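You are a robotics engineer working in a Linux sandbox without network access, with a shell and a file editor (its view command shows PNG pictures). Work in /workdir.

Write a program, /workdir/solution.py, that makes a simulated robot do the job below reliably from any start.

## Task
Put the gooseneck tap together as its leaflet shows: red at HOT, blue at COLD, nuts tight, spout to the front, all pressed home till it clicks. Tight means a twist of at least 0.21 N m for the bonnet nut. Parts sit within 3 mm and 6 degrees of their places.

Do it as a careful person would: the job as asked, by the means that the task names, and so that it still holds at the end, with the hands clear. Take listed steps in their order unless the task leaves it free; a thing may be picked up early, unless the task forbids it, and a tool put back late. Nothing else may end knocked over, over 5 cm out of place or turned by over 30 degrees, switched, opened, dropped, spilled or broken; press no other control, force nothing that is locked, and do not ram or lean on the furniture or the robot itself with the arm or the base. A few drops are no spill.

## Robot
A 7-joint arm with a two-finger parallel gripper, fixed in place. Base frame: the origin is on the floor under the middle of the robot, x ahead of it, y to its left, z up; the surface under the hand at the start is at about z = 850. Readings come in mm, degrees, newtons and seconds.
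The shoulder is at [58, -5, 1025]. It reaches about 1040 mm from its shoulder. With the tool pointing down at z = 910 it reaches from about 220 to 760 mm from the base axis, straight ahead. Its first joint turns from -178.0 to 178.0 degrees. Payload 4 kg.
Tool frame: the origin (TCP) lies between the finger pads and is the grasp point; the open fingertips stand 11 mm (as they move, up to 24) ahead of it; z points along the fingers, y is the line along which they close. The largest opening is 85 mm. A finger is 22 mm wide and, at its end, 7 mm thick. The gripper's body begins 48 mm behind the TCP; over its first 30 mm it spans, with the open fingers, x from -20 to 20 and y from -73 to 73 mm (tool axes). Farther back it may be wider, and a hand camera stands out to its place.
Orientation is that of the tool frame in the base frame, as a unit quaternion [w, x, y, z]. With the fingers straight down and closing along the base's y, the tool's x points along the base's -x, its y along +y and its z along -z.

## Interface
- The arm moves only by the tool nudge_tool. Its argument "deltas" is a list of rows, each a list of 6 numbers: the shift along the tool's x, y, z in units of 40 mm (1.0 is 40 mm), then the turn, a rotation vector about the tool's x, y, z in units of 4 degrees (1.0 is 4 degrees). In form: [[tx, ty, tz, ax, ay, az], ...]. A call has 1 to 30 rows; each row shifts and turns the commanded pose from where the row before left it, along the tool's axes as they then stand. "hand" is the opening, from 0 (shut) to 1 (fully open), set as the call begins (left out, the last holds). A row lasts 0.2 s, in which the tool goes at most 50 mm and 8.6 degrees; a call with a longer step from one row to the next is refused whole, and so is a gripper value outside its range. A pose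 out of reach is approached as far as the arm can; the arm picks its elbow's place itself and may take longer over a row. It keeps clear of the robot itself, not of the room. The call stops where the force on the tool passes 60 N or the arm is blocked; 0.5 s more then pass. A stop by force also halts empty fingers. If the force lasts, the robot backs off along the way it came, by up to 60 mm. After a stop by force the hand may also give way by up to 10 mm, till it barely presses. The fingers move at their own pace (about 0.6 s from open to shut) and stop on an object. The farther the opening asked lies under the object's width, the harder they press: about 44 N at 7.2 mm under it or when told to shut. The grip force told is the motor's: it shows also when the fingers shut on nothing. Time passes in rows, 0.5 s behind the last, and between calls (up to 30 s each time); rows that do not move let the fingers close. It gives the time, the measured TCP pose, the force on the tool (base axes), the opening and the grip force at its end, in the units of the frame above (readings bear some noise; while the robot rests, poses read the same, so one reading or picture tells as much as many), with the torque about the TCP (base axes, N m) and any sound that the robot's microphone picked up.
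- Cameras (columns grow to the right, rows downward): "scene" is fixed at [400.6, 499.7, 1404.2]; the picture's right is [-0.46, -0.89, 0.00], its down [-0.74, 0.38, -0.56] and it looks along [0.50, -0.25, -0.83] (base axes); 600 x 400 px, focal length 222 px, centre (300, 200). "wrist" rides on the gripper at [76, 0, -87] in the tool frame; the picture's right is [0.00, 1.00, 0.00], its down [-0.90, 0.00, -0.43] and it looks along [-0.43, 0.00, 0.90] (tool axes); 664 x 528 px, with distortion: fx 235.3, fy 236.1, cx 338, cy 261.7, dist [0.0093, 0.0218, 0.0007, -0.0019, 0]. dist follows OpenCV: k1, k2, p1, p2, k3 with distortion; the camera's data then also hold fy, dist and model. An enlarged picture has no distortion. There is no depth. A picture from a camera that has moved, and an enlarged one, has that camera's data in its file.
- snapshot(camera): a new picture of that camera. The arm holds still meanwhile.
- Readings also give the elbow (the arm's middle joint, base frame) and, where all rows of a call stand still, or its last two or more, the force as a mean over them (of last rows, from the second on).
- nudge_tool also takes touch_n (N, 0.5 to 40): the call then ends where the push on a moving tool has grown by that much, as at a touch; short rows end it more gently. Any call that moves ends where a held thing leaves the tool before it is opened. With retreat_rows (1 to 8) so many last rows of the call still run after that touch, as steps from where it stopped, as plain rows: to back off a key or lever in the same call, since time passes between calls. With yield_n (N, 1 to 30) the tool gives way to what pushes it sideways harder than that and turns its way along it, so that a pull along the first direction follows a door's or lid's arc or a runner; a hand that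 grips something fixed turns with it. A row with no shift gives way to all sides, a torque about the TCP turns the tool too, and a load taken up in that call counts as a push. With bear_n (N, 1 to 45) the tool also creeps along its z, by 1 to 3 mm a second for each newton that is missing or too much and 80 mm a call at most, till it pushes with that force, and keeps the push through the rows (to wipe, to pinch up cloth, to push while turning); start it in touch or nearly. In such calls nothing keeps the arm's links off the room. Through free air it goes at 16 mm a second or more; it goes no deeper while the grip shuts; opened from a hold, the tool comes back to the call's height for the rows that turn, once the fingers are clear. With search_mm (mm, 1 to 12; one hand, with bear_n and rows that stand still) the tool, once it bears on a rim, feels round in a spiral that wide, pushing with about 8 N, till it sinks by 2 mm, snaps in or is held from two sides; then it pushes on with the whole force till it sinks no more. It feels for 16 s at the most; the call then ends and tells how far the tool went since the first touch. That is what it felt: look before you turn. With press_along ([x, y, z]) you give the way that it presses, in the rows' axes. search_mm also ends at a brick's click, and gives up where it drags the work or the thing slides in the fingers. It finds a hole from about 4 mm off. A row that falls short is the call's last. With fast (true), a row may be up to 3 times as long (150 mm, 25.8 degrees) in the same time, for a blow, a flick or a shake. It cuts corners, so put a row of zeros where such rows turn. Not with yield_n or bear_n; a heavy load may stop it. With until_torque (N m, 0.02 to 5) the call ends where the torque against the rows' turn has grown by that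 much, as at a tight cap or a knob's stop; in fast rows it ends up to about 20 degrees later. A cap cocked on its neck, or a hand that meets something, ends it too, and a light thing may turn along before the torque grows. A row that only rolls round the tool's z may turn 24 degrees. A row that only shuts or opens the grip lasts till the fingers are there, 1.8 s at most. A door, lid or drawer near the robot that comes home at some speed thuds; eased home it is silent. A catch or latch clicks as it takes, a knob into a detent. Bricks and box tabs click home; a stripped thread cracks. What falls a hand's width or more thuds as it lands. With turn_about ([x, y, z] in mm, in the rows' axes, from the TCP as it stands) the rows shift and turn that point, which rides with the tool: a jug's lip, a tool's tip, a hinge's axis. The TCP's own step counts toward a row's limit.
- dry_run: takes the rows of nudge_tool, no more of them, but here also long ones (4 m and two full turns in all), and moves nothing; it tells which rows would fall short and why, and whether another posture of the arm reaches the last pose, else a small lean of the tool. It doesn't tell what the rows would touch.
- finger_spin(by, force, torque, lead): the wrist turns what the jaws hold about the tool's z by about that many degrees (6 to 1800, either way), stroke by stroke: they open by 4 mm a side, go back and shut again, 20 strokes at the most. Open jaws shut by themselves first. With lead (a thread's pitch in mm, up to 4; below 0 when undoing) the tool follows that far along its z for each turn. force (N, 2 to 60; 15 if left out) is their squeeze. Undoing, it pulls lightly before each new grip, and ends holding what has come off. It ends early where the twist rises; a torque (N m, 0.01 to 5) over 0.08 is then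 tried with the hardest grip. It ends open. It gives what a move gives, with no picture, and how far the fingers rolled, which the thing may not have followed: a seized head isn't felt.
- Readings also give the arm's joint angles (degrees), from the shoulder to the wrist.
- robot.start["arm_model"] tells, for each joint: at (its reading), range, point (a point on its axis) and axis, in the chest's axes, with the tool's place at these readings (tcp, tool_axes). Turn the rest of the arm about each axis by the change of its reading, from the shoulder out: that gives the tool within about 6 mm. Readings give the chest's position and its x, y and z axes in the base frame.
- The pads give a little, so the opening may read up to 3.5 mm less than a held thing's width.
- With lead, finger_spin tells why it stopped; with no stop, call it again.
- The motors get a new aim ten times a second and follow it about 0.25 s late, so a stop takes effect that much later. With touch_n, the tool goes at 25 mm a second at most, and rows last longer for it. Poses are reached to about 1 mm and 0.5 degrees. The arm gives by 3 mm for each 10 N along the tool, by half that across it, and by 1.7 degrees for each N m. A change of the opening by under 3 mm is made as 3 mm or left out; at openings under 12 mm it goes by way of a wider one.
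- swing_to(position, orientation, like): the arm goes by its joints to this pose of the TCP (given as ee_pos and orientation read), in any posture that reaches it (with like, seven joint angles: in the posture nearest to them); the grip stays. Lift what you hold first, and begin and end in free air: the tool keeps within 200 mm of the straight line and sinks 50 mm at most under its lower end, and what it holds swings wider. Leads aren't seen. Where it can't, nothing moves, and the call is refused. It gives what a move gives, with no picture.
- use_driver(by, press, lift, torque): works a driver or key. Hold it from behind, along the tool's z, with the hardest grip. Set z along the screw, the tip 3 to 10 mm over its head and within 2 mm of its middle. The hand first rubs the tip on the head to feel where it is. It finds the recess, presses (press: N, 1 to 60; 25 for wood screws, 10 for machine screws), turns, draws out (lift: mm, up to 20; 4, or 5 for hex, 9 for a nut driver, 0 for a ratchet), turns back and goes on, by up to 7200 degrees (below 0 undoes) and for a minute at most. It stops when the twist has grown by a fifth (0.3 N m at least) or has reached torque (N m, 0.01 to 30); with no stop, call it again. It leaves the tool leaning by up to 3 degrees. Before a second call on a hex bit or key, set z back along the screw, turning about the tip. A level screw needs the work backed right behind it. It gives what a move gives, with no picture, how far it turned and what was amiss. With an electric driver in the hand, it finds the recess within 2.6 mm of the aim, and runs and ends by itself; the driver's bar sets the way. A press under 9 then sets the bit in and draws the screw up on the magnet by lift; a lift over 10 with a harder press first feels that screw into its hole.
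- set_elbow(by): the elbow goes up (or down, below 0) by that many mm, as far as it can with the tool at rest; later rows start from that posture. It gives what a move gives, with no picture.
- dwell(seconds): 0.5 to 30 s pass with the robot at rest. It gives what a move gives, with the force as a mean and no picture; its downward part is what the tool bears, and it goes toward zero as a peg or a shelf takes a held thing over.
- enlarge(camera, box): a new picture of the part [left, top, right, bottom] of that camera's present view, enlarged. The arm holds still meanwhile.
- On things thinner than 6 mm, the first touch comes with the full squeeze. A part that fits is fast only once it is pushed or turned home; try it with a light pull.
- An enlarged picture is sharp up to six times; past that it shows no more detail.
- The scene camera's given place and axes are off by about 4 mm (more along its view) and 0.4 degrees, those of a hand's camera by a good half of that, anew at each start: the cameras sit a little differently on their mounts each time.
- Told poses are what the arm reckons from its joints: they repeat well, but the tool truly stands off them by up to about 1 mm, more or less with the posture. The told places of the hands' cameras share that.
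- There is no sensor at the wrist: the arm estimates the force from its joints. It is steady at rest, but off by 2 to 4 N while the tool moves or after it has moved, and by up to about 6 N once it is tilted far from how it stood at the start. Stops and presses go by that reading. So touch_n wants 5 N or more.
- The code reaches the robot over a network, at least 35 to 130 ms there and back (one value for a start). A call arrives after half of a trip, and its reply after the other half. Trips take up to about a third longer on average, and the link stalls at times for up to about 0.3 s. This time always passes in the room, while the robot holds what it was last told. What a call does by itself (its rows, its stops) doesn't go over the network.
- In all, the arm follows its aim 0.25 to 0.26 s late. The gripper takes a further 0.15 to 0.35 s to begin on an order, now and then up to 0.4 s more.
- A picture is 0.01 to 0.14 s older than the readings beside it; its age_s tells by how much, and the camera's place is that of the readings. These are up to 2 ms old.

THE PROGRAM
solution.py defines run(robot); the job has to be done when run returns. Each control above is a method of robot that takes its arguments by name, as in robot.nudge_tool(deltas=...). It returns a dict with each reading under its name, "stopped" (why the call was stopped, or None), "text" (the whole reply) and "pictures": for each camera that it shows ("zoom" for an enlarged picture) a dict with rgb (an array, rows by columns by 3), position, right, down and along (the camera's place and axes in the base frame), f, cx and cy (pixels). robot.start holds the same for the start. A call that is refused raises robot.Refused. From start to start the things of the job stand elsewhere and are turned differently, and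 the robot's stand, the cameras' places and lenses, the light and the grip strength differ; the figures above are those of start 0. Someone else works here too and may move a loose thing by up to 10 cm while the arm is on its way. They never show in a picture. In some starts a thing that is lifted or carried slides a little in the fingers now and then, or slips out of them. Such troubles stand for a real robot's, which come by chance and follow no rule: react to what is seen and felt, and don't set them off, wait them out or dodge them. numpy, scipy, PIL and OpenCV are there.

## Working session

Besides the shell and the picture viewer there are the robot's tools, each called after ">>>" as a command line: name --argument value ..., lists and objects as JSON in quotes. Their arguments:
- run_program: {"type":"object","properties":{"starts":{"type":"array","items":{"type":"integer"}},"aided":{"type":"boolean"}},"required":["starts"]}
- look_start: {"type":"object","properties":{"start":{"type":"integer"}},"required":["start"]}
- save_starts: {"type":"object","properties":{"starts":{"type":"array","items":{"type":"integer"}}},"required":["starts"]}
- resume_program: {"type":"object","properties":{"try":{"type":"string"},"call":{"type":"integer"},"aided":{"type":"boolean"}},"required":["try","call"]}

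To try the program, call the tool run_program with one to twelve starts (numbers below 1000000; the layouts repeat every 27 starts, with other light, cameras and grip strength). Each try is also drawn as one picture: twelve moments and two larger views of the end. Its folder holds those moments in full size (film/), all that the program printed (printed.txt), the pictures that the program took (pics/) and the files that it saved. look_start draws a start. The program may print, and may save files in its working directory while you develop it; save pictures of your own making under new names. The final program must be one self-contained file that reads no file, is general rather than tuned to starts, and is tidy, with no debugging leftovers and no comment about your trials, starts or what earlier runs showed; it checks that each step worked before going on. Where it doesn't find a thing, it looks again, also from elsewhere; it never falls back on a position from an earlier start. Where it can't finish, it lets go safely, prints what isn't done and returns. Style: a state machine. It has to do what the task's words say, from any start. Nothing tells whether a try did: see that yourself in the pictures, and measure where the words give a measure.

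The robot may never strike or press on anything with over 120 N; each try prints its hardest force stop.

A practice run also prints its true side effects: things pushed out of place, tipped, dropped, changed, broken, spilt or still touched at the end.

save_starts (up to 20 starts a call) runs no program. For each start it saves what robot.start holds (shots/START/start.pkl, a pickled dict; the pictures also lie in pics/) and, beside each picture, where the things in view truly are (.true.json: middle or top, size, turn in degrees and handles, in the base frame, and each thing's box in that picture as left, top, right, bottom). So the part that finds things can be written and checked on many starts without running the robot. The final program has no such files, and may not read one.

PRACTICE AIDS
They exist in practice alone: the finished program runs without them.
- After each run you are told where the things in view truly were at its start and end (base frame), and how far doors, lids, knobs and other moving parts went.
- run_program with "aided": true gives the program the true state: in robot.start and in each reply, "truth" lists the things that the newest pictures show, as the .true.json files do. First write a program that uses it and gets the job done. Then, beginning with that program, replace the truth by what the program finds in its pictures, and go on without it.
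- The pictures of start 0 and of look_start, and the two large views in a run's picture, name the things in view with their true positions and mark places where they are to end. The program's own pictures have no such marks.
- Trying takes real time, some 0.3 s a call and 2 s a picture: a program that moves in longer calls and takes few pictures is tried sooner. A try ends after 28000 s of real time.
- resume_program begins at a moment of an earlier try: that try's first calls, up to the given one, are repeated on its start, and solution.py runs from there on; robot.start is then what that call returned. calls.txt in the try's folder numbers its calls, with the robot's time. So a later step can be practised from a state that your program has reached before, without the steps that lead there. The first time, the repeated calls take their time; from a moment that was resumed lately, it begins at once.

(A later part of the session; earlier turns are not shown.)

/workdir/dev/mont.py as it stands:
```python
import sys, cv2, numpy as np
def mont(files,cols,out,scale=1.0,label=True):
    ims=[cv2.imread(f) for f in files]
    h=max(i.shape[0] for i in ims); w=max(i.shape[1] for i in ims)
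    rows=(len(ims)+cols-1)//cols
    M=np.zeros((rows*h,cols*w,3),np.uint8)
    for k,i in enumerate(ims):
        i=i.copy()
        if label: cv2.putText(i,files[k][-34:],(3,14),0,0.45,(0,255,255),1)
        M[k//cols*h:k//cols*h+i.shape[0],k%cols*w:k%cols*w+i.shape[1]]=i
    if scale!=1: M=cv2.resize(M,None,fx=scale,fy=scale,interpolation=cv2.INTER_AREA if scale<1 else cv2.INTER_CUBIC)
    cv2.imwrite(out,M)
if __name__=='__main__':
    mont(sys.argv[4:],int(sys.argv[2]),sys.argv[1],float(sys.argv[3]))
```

```bash
cd /workdir; ls -R runs/003_start0; cat runs/003_start0/calls.txt; head -c 600 runs/003_start0/printed.txt; python3 dev/mont.py dev/m1.png 2 1.3 runs/003_start0/pics/00[4-7]_zoom.png
```

```text
runs/003_start0:
calls.txt
film
film.png
pics
printed.txt
solution.py

runs/003_start0/film:
00_0s.png
01_0s.png
02_0s.png
03_0s.png
04_0s.png
05_0s.png
06_2s.png
07_2s.png
08_2s.png
09_2s.png
10_2s.png
11_2s.png

runs/003_start0/pics:
000_scene.json
000_scene.png
000_wrist.json
000_wrist.png
002_wrist.json
002_wrist.png
003_zoom.json
003_zoom.png
004_zoom.json
004_zoom.png
005_zoom.json
005_zoom.png
006_zoom.json
006_zoom.png
007_zoom.json
007_zoom.png
1 1.4 s nudge_tool
2 1.5 s snapshot
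3 1.6 s enlarge
4 1.7 s enlarge
5 1.8 s enlarge
6 1.9 s enlarge
7 2.0 s enlarge
/workdir/runs/003_start0 ['.link', 'solution.py', 'printed.txt', 'pics'] 3.13.15 (main, Aug  5 2026, 12:25:43) [GCC 15.3.0] ['Refused', '__class__', '__delattr__', '__dict__', '__dir__', '__doc__', '__eq__', '__firstlineno__', '__format__', '__ge__', '__getattr__', '__getattribute__', '__getstate__', '__gt__', '__hash__', '__init__', '__init_subclass__', '__le__', '__lt__', '__module__', '__ne__', '__new__', '__reduce__', '__reduce_ex__', '__repr__', '__setattr__', '__sizeof__', '__static_attributes__', '__str__', '__subclasshook__', '__weakref__', '_answer', '_n', 'start']
dict_keys(['stopped
```

View /workdir/runs/003_start0/film.png

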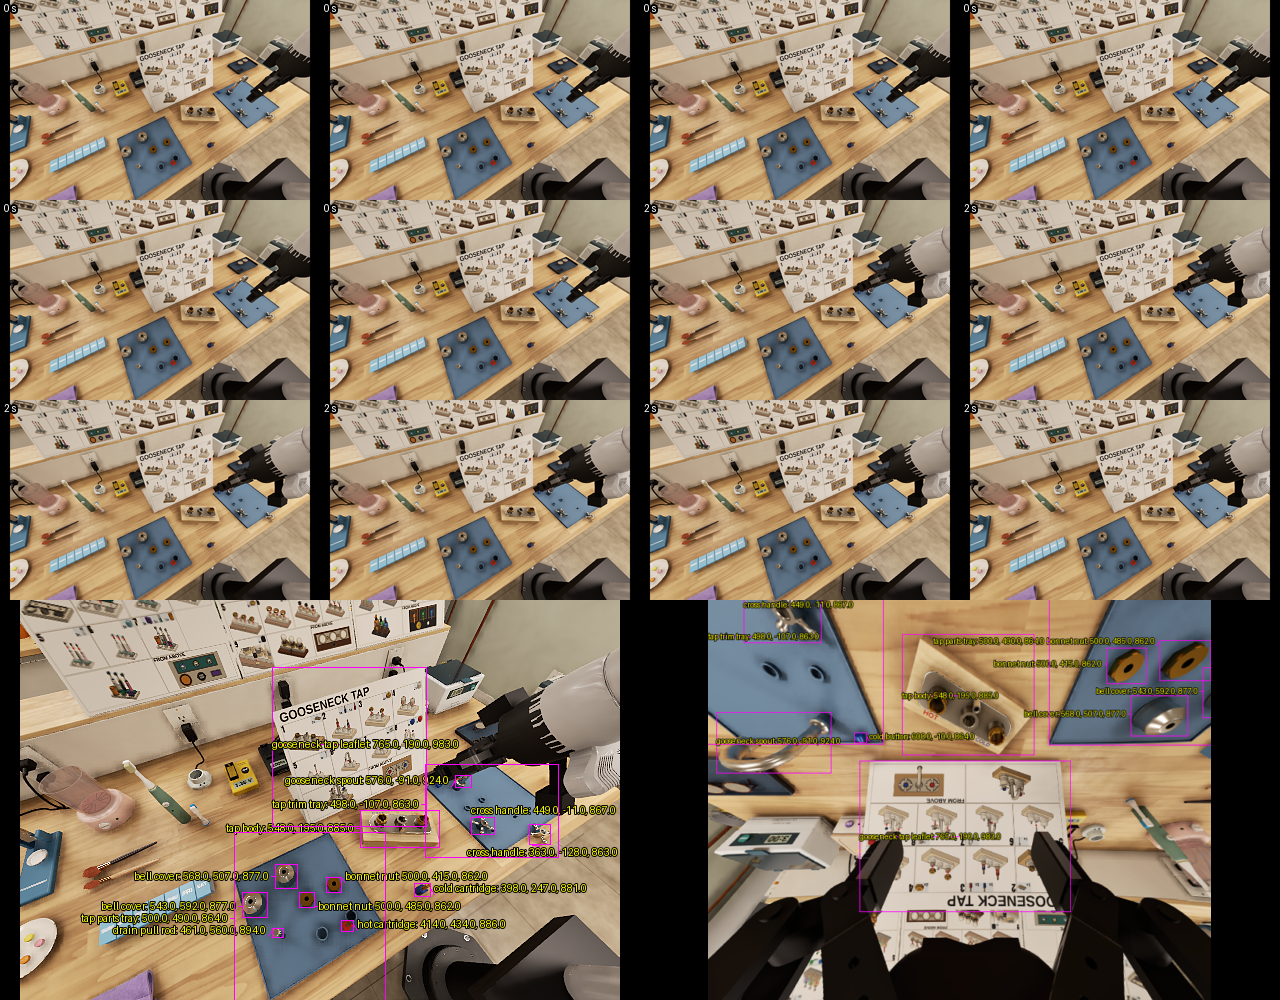

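```bash
cd /workdir; python3 -c "
import cv2
i=cv2.imread('dev/m1.png'); cv2.imwrite('dev/m1.png',i[::-1,::-1])"
```

```text
(no output)
```

View /workdir/dev/m1.png

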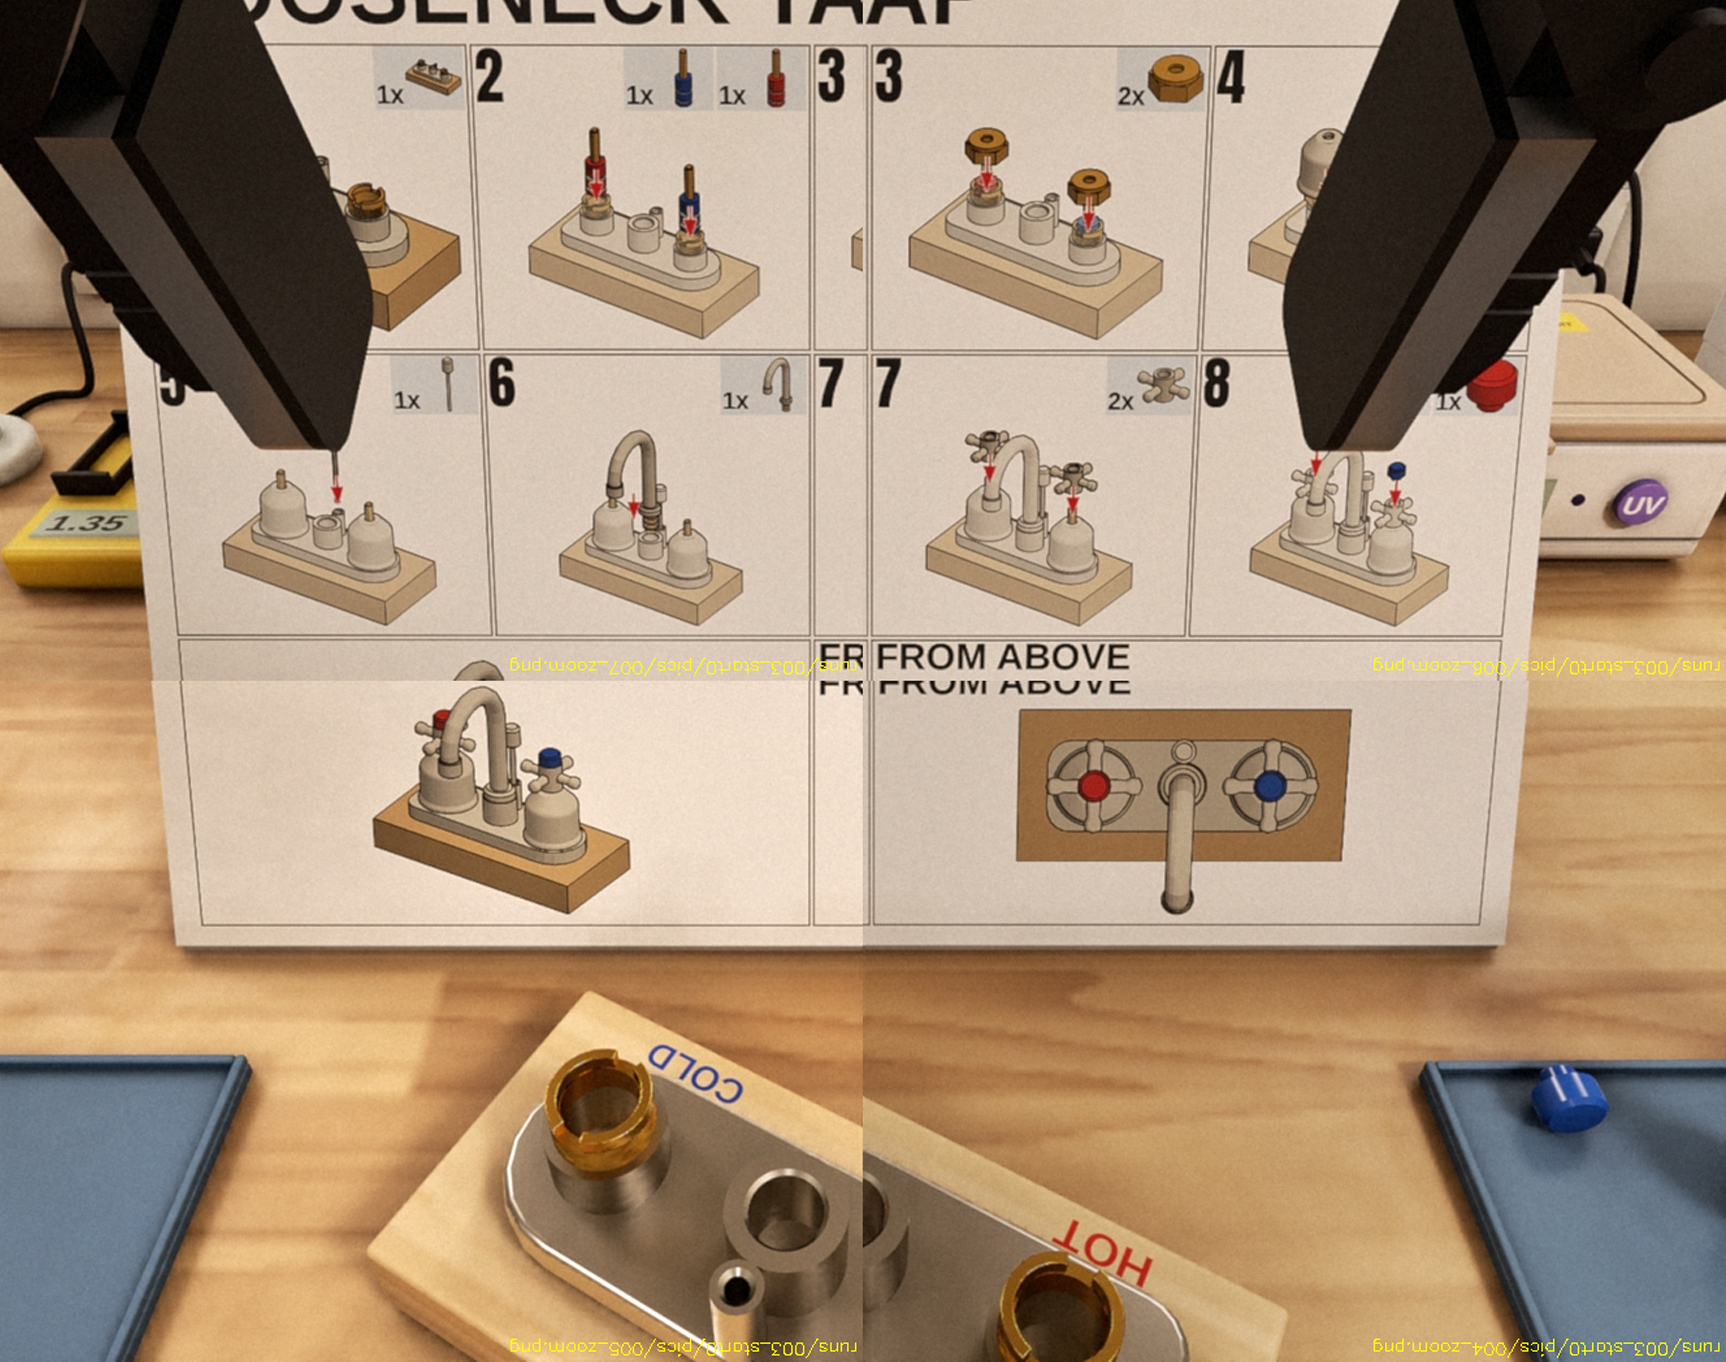

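```bash
cd /workdir; cat > dev/lib.py <<'E'
import numpy as np, cv2, os, sys, pickle
from scipy.spatial.transform import Rotation as Rot
np.set_printoptions(precision=2,suppress=True,linewidth=160)
def R_of(q): return Rot.from_quat([q[1],q[2],q[3],q[0]]).as_matrix()
def q_of(R):
    q=Rot.from_matrix(R).as_quat(); return [float(q[3]),float(q[0]),float(q[1]),float(q[2])]
def Rz(a): return Rot.from_euler('z',a,degrees=True).as_matrix()
def Ry(a): return Rot.from_euler('y',a,degrees=True).as_matrix()
def Rx(a): return Rot.from_euler('x',a,degrees=True).as_matrix()
def down(yaw,pitch=0):
    return Rz(yaw)@Ry(-pitch)@np.diag([-1.,1,-1])
class A:
    def __init__(s,robot):
        s.r=robot; s.take(robot.start)
        s.truth=robot.start.get('truth')
    def take(s,o):
        s.o=o; s.p=np.array(o['ee_pos']); s.R=R_of(o['orientation']); return o
    def rows(s,p,R,step=40,astep=8):
        p=np.array(p,float)
        rv=Rot.from_matrix(s.R.T@R).as_rotvec()
        n=int(max(1,np.ceil(np.linalg.norm(p-s.p)/step),np.ceil(np.degrees(np.linalg.norm(rv))/astep)))
        rows=[];Rc=s.R
        for i in range(n):
            rows.append([float(x) for x in list(Rc.T@(p-s.p)/n/40)+list(np.degrees(rv)/n/4)])
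            Rc=Rc@Rot.from_rotvec(rv/n).as_matrix()
        return rows
    def go(s,p,R=None,step=40,astep=8,tag='go',**kw):
        if R is None: R=s.R
        rows=s.rows(p,R,step,astep)
        for i in range(0,len(rows),30):
            o=s.take(s.r.nudge_tool(deltas=rows[i:i+30],**kw))
            if o['stopped']: break
        s.say(tag,np.array(p,float),R)
        return o
    def say(s,tag,p=None,R=None):
        o=s.o
        e='' if p is None else f"err {s.p-p} {np.degrees(Rot.from_matrix(s.R@R.T).as_rotvec())}"
        extra=[l for l in o['text'].split('\n') if l.split(':')[0] not in ('time_s','ee_pos','orientation','contact_force','moment','gripper_width','finger_force','joint angles','elbow','chest position','chest axes',"joints allow a turn about the tool's z of")]
        print(f"[{s.r._n}] {tag} t={o['time_s']} p={s.p} {e} F={o['contact_force']} M={o['moment']} w={o['gripper_width']} ff={o['finger_force']} stop={o['stopped']} {extra}",flush=True)
    def still(s,n=1,tag='still',**kw):
        o=s.take(s.r.nudge_tool(deltas=[[0]*6]*n,**kw)); s.say(tag); return o
    def cam(s):
        c=s.p+s.R@np.array([76,0,-87.]); return c, s.R@np.array([0,1.,0]), s.R@np.array([-.9014,0,-.4328]), s.R@np.array([-.4328,0,.9014])
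    def zoom(s,X,half):
        c,r,d,a=s.cam(); v=np.array(X)-c; z=v@a
        u=338+235.3*(v@r)/z; w=261.7+236*(v@d)/z; h=max(half*235/z,44)
        box=[u-h*664/528,w-h,u+h*664/528,w+h]
        o=s.r.enlarge(camera='wrist',box=[int(round(b)) for b in box])
        print(f'[{s.r._n}] zoom',X,box)
        return o
    def look(s,X,az,el,dist,off=0):
        """camera at dist from X, looking along azimuth az, el degrees below the horizon; X lies off degrees above the picture's centre"""
        d=np.array([np.cos(np.radians(az))*np.cos(np.radians(el)),np.sin(np.radians(az))*np.cos(np.radians(el)),-np.sin(np.radians(el))])
        R=down(az,90-el-25.65+off)
        p=np.array(X)-dist*d-R@np.array([76,0,-87.])
        return s.go(p,R)
E
cat > solution.py <<'E'
import sys; sys.path.insert(0,'/workdir/dev')
from lib import *
def run(robot):
    a=A(robot)
    print(a.truth)
    a.look([765,190,1000],0,40,330,22)
    for dy in (130,0,-130):
        for z,dx in ((1040,30),(950,-20)):
            a.zoom([765+dx,190+dy,z],55)
    things=[('body',[548,195,905]),('hot',[414,434,886]),('cold',[398,247,881]),('bell',[568,507,877]),('nut',[500,415,862]),('rod',[461,560,894]),('handle',[449,-11,867]),('button',[608,-10,864]),('spout',[576,-91,924])]
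    for n,X in things:
        print(n)
        X=np.array(X,float)
        big=n in('body','spout')
        a.go([a.p[0],a.p[1],1080],down(0))
        a.go([X[0],X[1],1080],down(0))
        a.look(X,0,90,260 if big else 200,0)
        a.zoom(X,80 if big else 35)
        a.look(X,0,40,280 if big else 220,0)
        a.zoom(X,80 if big else 35)
E
```

```text
(no output)
```

>>> run_program --starts '[0]' --aided true

```text
start 0: the program ran to its end; ended at 71 s after 61 calls; force stops 0; side effects: faucet handle on the floor; picture: runs/004_start0/film.png
truly, at the start (base frame, mm): tap body middle [548.0, 195.0, 885.0], turned 61.0 degrees; hot cartridge middle [414.0, 434.0, 886.0], turned 151.0 degrees; bell cover middle [568.0, 507.0, 877.0], turned 155.0 degrees; cold cartridge middle [398.0, 247.0, 881.0], turned 138.0 degrees; bell cover middle [543.0, 592.0, 877.0], turned 67.0 degrees; drain pull rod middle [461.0, 560.0, 894.0], turned -90.0 degrees; bonnet nut middle [500.0, 415.0, 862.0], turned -90.0 degrees; cross handle middle [449.0, -11.0, 867.0], turned -143.0 degrees; bonnet nut middle [500.0, 485.0, 862.0], turned -90.0 degrees; cross handle middle [363.0, -128.0, 863.0], turned -21.0 degrees; cold button middle [608.0, -10.0, 864.0], turned 90.0 degrees; gooseneck spout middle [576.0, -91.0, 924.0], turned 0.0 degrees; tap trim tray middle [498.0, -107.0, 863.0], turned -90.0 degrees; gooseneck tap leaflet middle [765.0, 190.0, 983.0], turned -90.0 degrees
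truly, at the end (base frame, mm): tap body middle [548.0, 195.0, 885.0], turned 61.0 degrees; hot cartridge middle [414.0, 434.0, 886.0], turned 151.0 degrees; bell cover middle [568.0, 507.0, 877.0], turned 155.0 degrees; cold cartridge middle [398.0, 247.0, 881.0], turned 138.0 degrees; bell cover middle [543.0, 592.0, 877.0], turned 67.0 degrees; drain pull rod middle [461.0, 560.0, 894.0], turned -90.0 degrees; bonnet nut middle [500.0, 415.0, 862.0], turned -90.0 degrees; cross handle middle [403.0, -21.0, 867.0], turned -141.0 degrees; hot button middle [547.0, -82.0, 862.0], turned 171.0 degrees; bonnet nut middle [500.0, 485.0, 862.0], turned -90.0 degrees; cold button middle [562.0, -15.0, 864.0], turned 91.0 degrees; gooseneck spout middle [532.0, -97.0, 924.0], turned 3.0 degrees; tap trim tray middle [455.0, -115.0, 863.0], turned -88.0 degrees; gold ring middle [692.0, -275.0, 857.0], turned 90.0 degrees; silver ring middle [692.0, -310.0, 857.0], turned 90.0 degrees; jewelry tray middle [720.0, -350.0, 858.0], turned -90.0 degrees
truly, parts that move: saturday lid of the weekly pill box turns from 0 (shut) to 120 (open) degrees: -0 at the start, -0 to -0 on the way, -0 at the end; friday lid of the weekly pill box turns from 0 (shut) to 120 (open) degrees: -0 at the start, -0 to -0 on the way, -0 at the end; thursday lid of the weekly pill box turns from 0 (shut) to 120 (open) degrees: -0 at the start, -0 to -0 on the way, -0 at the end; uv sanitizer lid turns from 0 (shut) to 105 (open) degrees: -0 at the start, -0 to -0 on the way, -0 at the end
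84660446), np.float64(391.2057101133973), np.float64(307.23279684660446)]
[49] go t=56.3 p=[385.1 -11.7 960.6] err [-0.48 -0.7   0.11] [-0.22 -0.14 -0.05] F=[1.9, -0.2, 0.7] M=[0.2, 0.47, 0.12] w=85.2 ff=0.1 stop=None []
[50] zoom [449. -11. 867.] [np.float64(283.8628770821554), np.float64(217.6743619936513), np.float64(394.52954374882205), np.float64(305.6743619936513)]
button
[51] go t=58.3 p=[ 385.4  -12.6 1079.5] err [ 0.3 -0.9 -0.5] [0.34 0.   0.23] F=[1.9, 0.1, 1.4] M=[-0.16, 0.14, -0.09] w=85.2 ff=0.0 stop=None []
[52] go t=60.3 p=[ 607.7   -9.8 1079.8] err [-0.3  0.2 -0.2] [-0.23  0.34  0.11] F=[0.5, 0.5, 1.3] M=[-0.14, 0.03, -0.11] w=85.2 ff=0.2 stop=None []
[53] go t=62.6 p=[632.1  -9.5 978.5] err [-6.75  0.5  25.82] [ 0.06 -5.61 -0.25] F=[-0.7, -1.3, 2.3] M=[0.14, -0.32, 0.0] w=85.2 ff=0.1 stop=None ['out of reach, approached as far as the arm can: row 4 (row 4: joint 6, 7 at its end (1 is at the shoulder); short by 26.0 mm and 5.0 degrees)']
[54] zoom [608. -10. 864.] [np.float64(281.8759107540086), np.float64(213.12323076885372), np.float64(392.54257742067523), np.float64(301.1232307688537)]
[55] go t=65.0 p=[547.8  -7.8 962.2] err [3.22 2.2  4.71] [-0.58 -0.72  1.05] F=[7.5, 1.6, 8.9] M=[-0.36, 0.26, 0.34] w=85.2 ff=0.4 stop=None []
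[56] zoom [608. -10. 864.] [np.float64(280.2127106118068), np.float64(210.1040375396459), np.float64(390.87937727847344), np.float64(298.1040375396459)]
spout
[57] go t=66.7 p=[ 545.9  -10.7 1075.1] err [-1.9 -2.9 -4.9] [ 0.69  0.46 -0.92] F=[0.6, 0.8, -0.1] M=[-0.02, -0.03, -0.08] w=85.2 ff=0.1 stop=None ['heard: thud']
[58] go t=67.9 p=[ 576.   -91.9 1079.6] err [ 0.  -0.9 -0.4] [0.11 0.34 0.  ] F=[0.2, 0.5, -1.0] M=[0.03, -0.06, -0.03] w=85.2 ff=0.1 stop=None []
[59] go t=69.1 p=[ 591.6  -90.9 1076.1] err [-15.25   0.1    3.42] [ -0.22 -12.44   0.05] F=[-0.8, -0.6, 1.9] M=[0.11, -0.29, -0.03] w=85.2 ff=0.1 stop=None ['out of reach, approached as far as the arm can: row 3 (row 3: joint 6, 7 at its end (1 is at the shoulder); short by 8.0 mm and 6.0 degrees)']
[60] zoom [576. -91. 924.] [np.float64(246.28707321177933), np.float64(172.63537118426643), np.float64(430.6519453402767), np.float64(319.2387634792162)]
[61] go t=71.3 p=[ 466.5  -90.6 1055.4] err [-0.12  0.4  -0.66] [ 0.02 -0.14 -0.11] F=[1.6, -0.3, 0.7] M=[0.18, 0.22, -0.03] w=85.2 ff=0.0 stop=None []
[62] zoom [576. -91. 924.] [np.float64(253.23089552859986), np.float64(194.61630456484733), np.float64(422.3623140720159), np.float64(329.10634822587696)]
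```

```bash
cd /workdir; grep -v zoom runs/004_start0/printed.txt | cut -c1-250 | tail -60; ls runs/004_start0/pics/*zoom.png; python3 - <<'E'
import sys; sys.path.insert(0,'dev')
import glob,cv2
from mont import mont
f=sorted(glob.glob('runs/004_start0/pics/*zoom.png'))
mont(f[:6],3,'dev/m1.png')
i=cv2.imread('dev/m1.png')
ims=[cv2.imread(x)[::-1,::-1] for x in f[:6]]
import numpy as np
h=min(i.shape[0] for i in ims);w=min(i.shape[1] for i in ims)
ims=[i[:h,:w] for i in ims]
cv2.imwrite('dev/m1.png',np.vstack([np.hstack(ims[0::2]),np.hstack(ims[1::2])]))
mont(f[6:12],3,'dev/m2.png')
mont(f[12:18],3,'dev/m3.png')
mont(f[18:],3,'dev/m4.png')
E
```

```text
[{'name': 'tap body', 'centre': [548.0, 195.0, 885.0], 'size': [190.0, 90.0, 70.0], 'yaw': 61.0, 'tilt': 0, 'foot_top_z': [850.0, 920.0]}, {'name': 'hot cartridge', 'centre': [414.0, 434.0, 886.0], 'size': [18.0, 24.0, 62.0], 'yaw': 151.0, 'tilt': 0,
[2] go t=1.8 p=[ 627.8  189.6 1206.8] err [ 0.19 -0.4  -0.26] [-0.06  0.45 -0.15] F=[1.5, 1.7, 2.7] M=[-0.14, 0.49, -0.2] w=85.2 ff=0.0 stop=None []
body
[9] go t=4.4 p=[ 628.5  190.1 1080.1] err [0.7 0.5 0.1] [ 0.   -0.34  0.  ] F=[0.1, 0.0, 1.6] M=[0.0, -0.01, 0.1] w=85.2 ff=0.1 stop=None []
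[10] go t=5.6 p=[ 547.7  193.2 1079.4] err [-0.3 -1.8 -0.6] [ 0.   -0.34  0.  ] F=[-0.1, 0.5, -0.9] M=[-0.19, -0.03, -0.11] w=85.2 ff=0.1 stop=None []
[11] go t=7.0 p=[ 568.2  195.5 1063.1] err [-10.65   0.5    9.42] [-0.16 -9.21 -0.2 ] F=[0.6, -2.8, 0.8] M=[0.29, 0.0, -0.25] w=85.2 ff=0.1 stop=None ['out of reach, approached as far as the arm can: row 3 (row 3: joint 6 at its end (1 is at the shou
[13] go t=9.2 p=[ 438.6  194.3 1037.2] err [-0.02 -0.7   0.14] [ 0.25 -0.14 -0.06] F=[2.3, 1.9, -0.4] M=[-0.18, 0.31, -0.11] w=85.2 ff=0.1 stop=None []
hot
[15] go t=10.7 p=[ 438.6  194.5 1080.7] err [0.  0.2 0.7] [0.   0.34 0.34] F=[1.0, -1.5, -0.9] M=[0.31, 0.1, 0.12] w=85.2 ff=0.2 stop=None []
[16] go t=12.7 p=[ 414.   434.3 1079.4] err [ 0.   0.3 -0.6] [-0.34  0.    0.  ] F=[-0.9, -0.5, -0.1] M=[0.12, -0.09, -0.09] w=85.2 ff=0.0 stop=None []
[17] go t=14.1 p=[445.1 434.5 976. ] err [0.25 0.5  1.32] [ 0.27 -0.11  0.17] F=[1.3, -1.1, 3.0] M=[0.14, -0.2, -0.11] w=85.2 ff=0.0 stop=None []
[19] go t=16.3 p=[350.2 433.2 978. ] err [-0.38 -0.8  -1.49] [-0.02 -0.02 -0.47] F=[0.0, -0.7, 1.5] M=[0.16, 0.26, 0.11] w=85.2 ff=0.0 stop=None []
cold
[21] go t=17.8 p=[ 349.8  433.8 1080.1] err [-0.4  0.6  0.1] [ 0.23 -0.23  0.23] F=[1.4, 0.4, -0.5] M=[0.02, 0.28, -0.01] w=85.2 ff=0.0 stop=None []
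[22] go t=19.4 p=[ 398.7  246.2 1080.1] err [ 0.7 -0.8  0.1] [0.11 0.23 0.23] F=[-0.8, 0.0, 2.0] M=[0.07, -0.16, -0.13] w=85.2 ff=0.1 stop=None []
[23] go t=21.0 p=[429.1 247.2 969.3] err [ 0.25  0.2  -0.38] [-0.39  0.23 -0.15] F=[0.0, -1.9, 1.4] M=[0.35, -0.13, -0.14] w=85.2 ff=0.1 stop=None []
[25] go t=23.2 p=[334.3 247.1 974.7] err [-0.28  0.1   0.21] [ 0.18 -0.14 -0.31] F=[3.0, -0.7, 1.5] M=[0.3, 0.57, 0.07] w=85.2 ff=0.0 stop=None []
bell
[27] go t=24.9 p=[ 334.3  247.2 1080.8] err [0.  0.1 0.8] [ 0.   -0.23  0.34] F=[0.9, 0.9, 1.5] M=[-0.18, 0.03, -0.15] w=85.2 ff=0.0 stop=None []
[28] go t=28.0 p=[ 517.4  450.5 1077.3] err [-50.6 -56.5  -2.7] [ 0.34 -0.34  0.  ] F=[-1.4, -0.6, 0.9] M=[0.13, -0.17, -0.06] w=85.2 ff=0.0 stop=None ['out of reach, approached as far as the arm can: row 8 (row 8: joint 4, 6 at its end (1 is at the 
[29] go t=29.1 p=[ 518.2  450.7 1074. ] err [-80.65 -56.3  108.32] [  0.45 -25.54  -0.1 ] F=[-1.6, -0.7, 0.6] M=[0.21, -0.33, 0.03] w=85.2 ff=0.0 stop=None ['out of reach, approached as far as the arm can: row 1 (row 1: joint 4, 6 at its end (1 is at
[31] go t=31.2 p=[505.2 506.9 971. ] err [ 0.62 -0.1   0.51] [-0.25 -0.02  0.06] F=[2.0, 1.0, 1.0] M=[-0.05, 0.39, -0.14] w=85.2 ff=0.0 stop=None []
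nut
[33] go t=33.2 p=[ 504.4  506.8 1055. ] err [ -0.8  -0.1 -25. ] [ 0.23 -5.84 -0.23] F=[0.0, 0.8, -0.8] M=[-0.14, -0.22, -0.21] w=85.2 ff=0.0 stop=None ['out of reach, approached as far as the arm can: row 4 (row 4: joint 4 at its end (1 is at the sho
[34] go t=34.6 p=[ 499.5  414.7 1079.4] err [-0.5 -0.3 -0.6] [0.23 0.11 0.23] F=[-1.2, 0.5, 0.7] M=[0.04, -0.16, 0.11] w=85.2 ff=0.1 stop=None []
[35] go t=36.5 p=[ 517.1  413.4 1003.9] err [-13.75  -1.6   53.22] [  0.2  -10.59  -0.16] F=[1.2, 0.3, 2.4] M=[-0.11, 0.04, -0.04] w=85.2 ff=0.1 stop=None ['out of reach, approached as far as the arm can: row 3 (row 3: joint 6 at its end (1 is at the
[37] go t=38.7 p=[437.4 413.9 956. ] err [ 0.82 -1.1   0.51] [-0.22 -0.47 -0.05] F=[2.4, -0.4, 2.7] M=[-0.05, 0.38, -0.1] w=85.2 ff=0.0 stop=None []
rod
[39] go t=40.3 p=[ 437.4  414.4 1078.4] err [ 0.   0.5 -1.6] [0.23 0.23 0.34] F=[0.6, -1.7, 1.7] M=[0.39, -0.1, 0.0] w=85.2 ff=0.2 stop=None []
[40] go t=41.9 p=[ 451.9  502.9 1079.8] err [ -9.1 -57.1  -0.2] [0.23 0.23 0.23] F=[1.2, 0.0, 0.9] M=[0.05, 0.13, -0.04] w=85.2 ff=0.1 stop=None ['out of reach, approached as far as the arm can: row 3 (row 3: joint 4, 6 at its end (1 is at the should
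[41] go t=42.7 p=[ 451.9  502.8 1079.8] err [-39.95 -57.2   97.12] [  0.28 -25.42   0.17] F=[1.2, 0.1, 1.0] M=[0.03, 0.13, -0.05] w=85.2 ff=0.0 stop=None ['out of reach, approached as far as the arm can: row 1 (row 1: joint 4, 6 at its end (1 is at t
[43] go t=44.9 p=[398.4 559.9 986.7] err [ 0.82 -0.1  -0.79] [-0.04  0.11 -0.36] F=[0.3, -1.0, 1.1] M=[0.02, 0.02, 0.05] w=85.2 ff=0.0 stop=None []
handle
[45] go t=46.8 p=[ 398.7  560.  1067.3] err [  0.3   0.1 -12.7] [-0.11 -3.55 -0.11] F=[-1.3, -0.5, 2.0] M=[0.21, -0.26, 0.01] w=85.2 ff=0.0 stop=None ['out of reach, approached as far as the arm can: row 4 (row 4: joint 4 at its end (1 is at the shou
[46] go t=51.5 p=[ 450.4  -12.3 1081.6] err [ 1.4 -1.3  1.6] [-0.23 -0.34  0.11] F=[-1.1, 0.1, 0.9] M=[0.03, -0.07, 0.07] w=85.2 ff=0.1 stop=None []
[47] go t=52.9 p=[479.3  -9.4 955. ] err [-0.55  1.6  -0.68] [ 0.09  0.48 -0.14] F=[0.2, 0.8, 1.5] M=[-0.36, -0.22, 0.03] w=85.2 ff=0.2 stop=None []
[49] go t=56.3 p=[385.1 -11.7 960.6] err [-0.48 -0.7   0.11] [-0.22 -0.14 -0.05] F=[1.9, -0.2, 0.7] M=[0.2, 0.47, 0.12] w=85.2 ff=0.1 stop=None []
button
[51] go t=58.3 p=[ 385.4  -12.6 1079.5] err [ 0.3 -0.9 -0.5] [0.34 0.   0.23] F=[1.9, 0.1, 1.4] M=[-0.16, 0.14, -0.09] w=85.2 ff=0.0 stop=None []
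[52] go t=60.3 p=[ 607.7   -9.8 1079.8] err [-0.3  0.2 -0.2] [-0.23  0.34  0.11] F=[0.5, 0.5, 1.3] M=[-0.14, 0.03, -0.11] w=85.2 ff=0.2 stop=None []
[53] go t=62.6 p=[632.1  -9.5 978.5] err [-6.75  0.5  25.82] [ 0.06 -5.61 -0.25] F=[-0.7, -1.3, 2.3] M=[0.14, -0.32, 0.0] w=85.2 ff=0.1 stop=None ['out of reach, approached as far as the arm can: row 4 (row 4: joint 6, 7 at its end (1 is at the shoul
[55] go t=65.0 p=[547.8  -7.8 962.2] err [3.22 2.2  4.71] [-0.58 -0.72  1.05] F=[7.5, 1.6, 8.9] M=[-0.36, 0.26, 0.34] w=85.2 ff=0.4 stop=None []
spout
[57] go t=66.7 p=[ 545.9  -10.7 1075.1] err [-1.9 -2.9 -4.9] [ 0.69  0.46 -0.92] F=[0.6, 0.8, -0.1] M=[-0.02, -0.03, -0.08] w=85.2 ff=0.1 stop=None ['heard: thud']
[58] go t=67.9 p=[ 576.   -91.9 1079.6] err [ 0.  -0.9 -0.4] [0.11 0.34 0.  ] F=[0.2, 0.5, -1.0] M=[0.03, -0.06, -0.03] w=85.2 ff=0.1 stop=None []
[59] go t=69.1 p=[ 591.6  -90.9 1076.1] err [-15.25   0.1    3.42] [ -0.22 -12.44   0.05] F=[-0.8, -0.6, 1.9] M=[0.11, -0.29, -0.03] w=85.2 ff=0.1 stop=None ['out of reach, approached as far as the arm can: row 3 (row 3: joint 6, 7 at its end (1 is a
[61] go t=71.3 p=[ 466.5  -90.6 1055.4] err [-0.12  0.4  -0.66] [ 0.02 -0.14 -0.11] F=[1.6, -0.3, 0.7] M=[0.18, 0.22, -0.03] w=85.2 ff=0.0 stop=None []
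runs/004_start0/pics/002_zoom.png
runs/004_start0/pics/003_zoom.png
runs/004_start0/pics/004_zoom.png
runs/004_start0/pics/005_zoom.png
runs/004_start0/pics/006_zoom.png
runs/004_start0/pics/007_zoom.png
runs/004_start0/pics/012_zoom.png
runs/004_start0/pics/014_zoom.png
runs/004_start0/pics/019_zoom.png
runs/004_start0/pics/022_zoom.png
runs/004_start0/pics/026_zoom.png
runs/004_start0/pics/029_zoom.png
runs/004_start0/pics/034_zoom.png
runs/004_start0/pics/036_zoom.png
runs/004_start0/pics/041_zoom.png
runs/004_start0/pics/043_zoom.png
runs/004_start0/pics/048_zoom.png
runs/004_start0/pics/050_zoom.png
runs/004_start0/pics/056_zoom.png
runs/004_start0/pics/058_zoom.png
runs/004_start0/pics/063_zoom.png
runs/004_start0/pics/066_zoom.png
runs/004_start0/pics/070_zoom.png
runs/004_start0/pics/073_zoom.png
```

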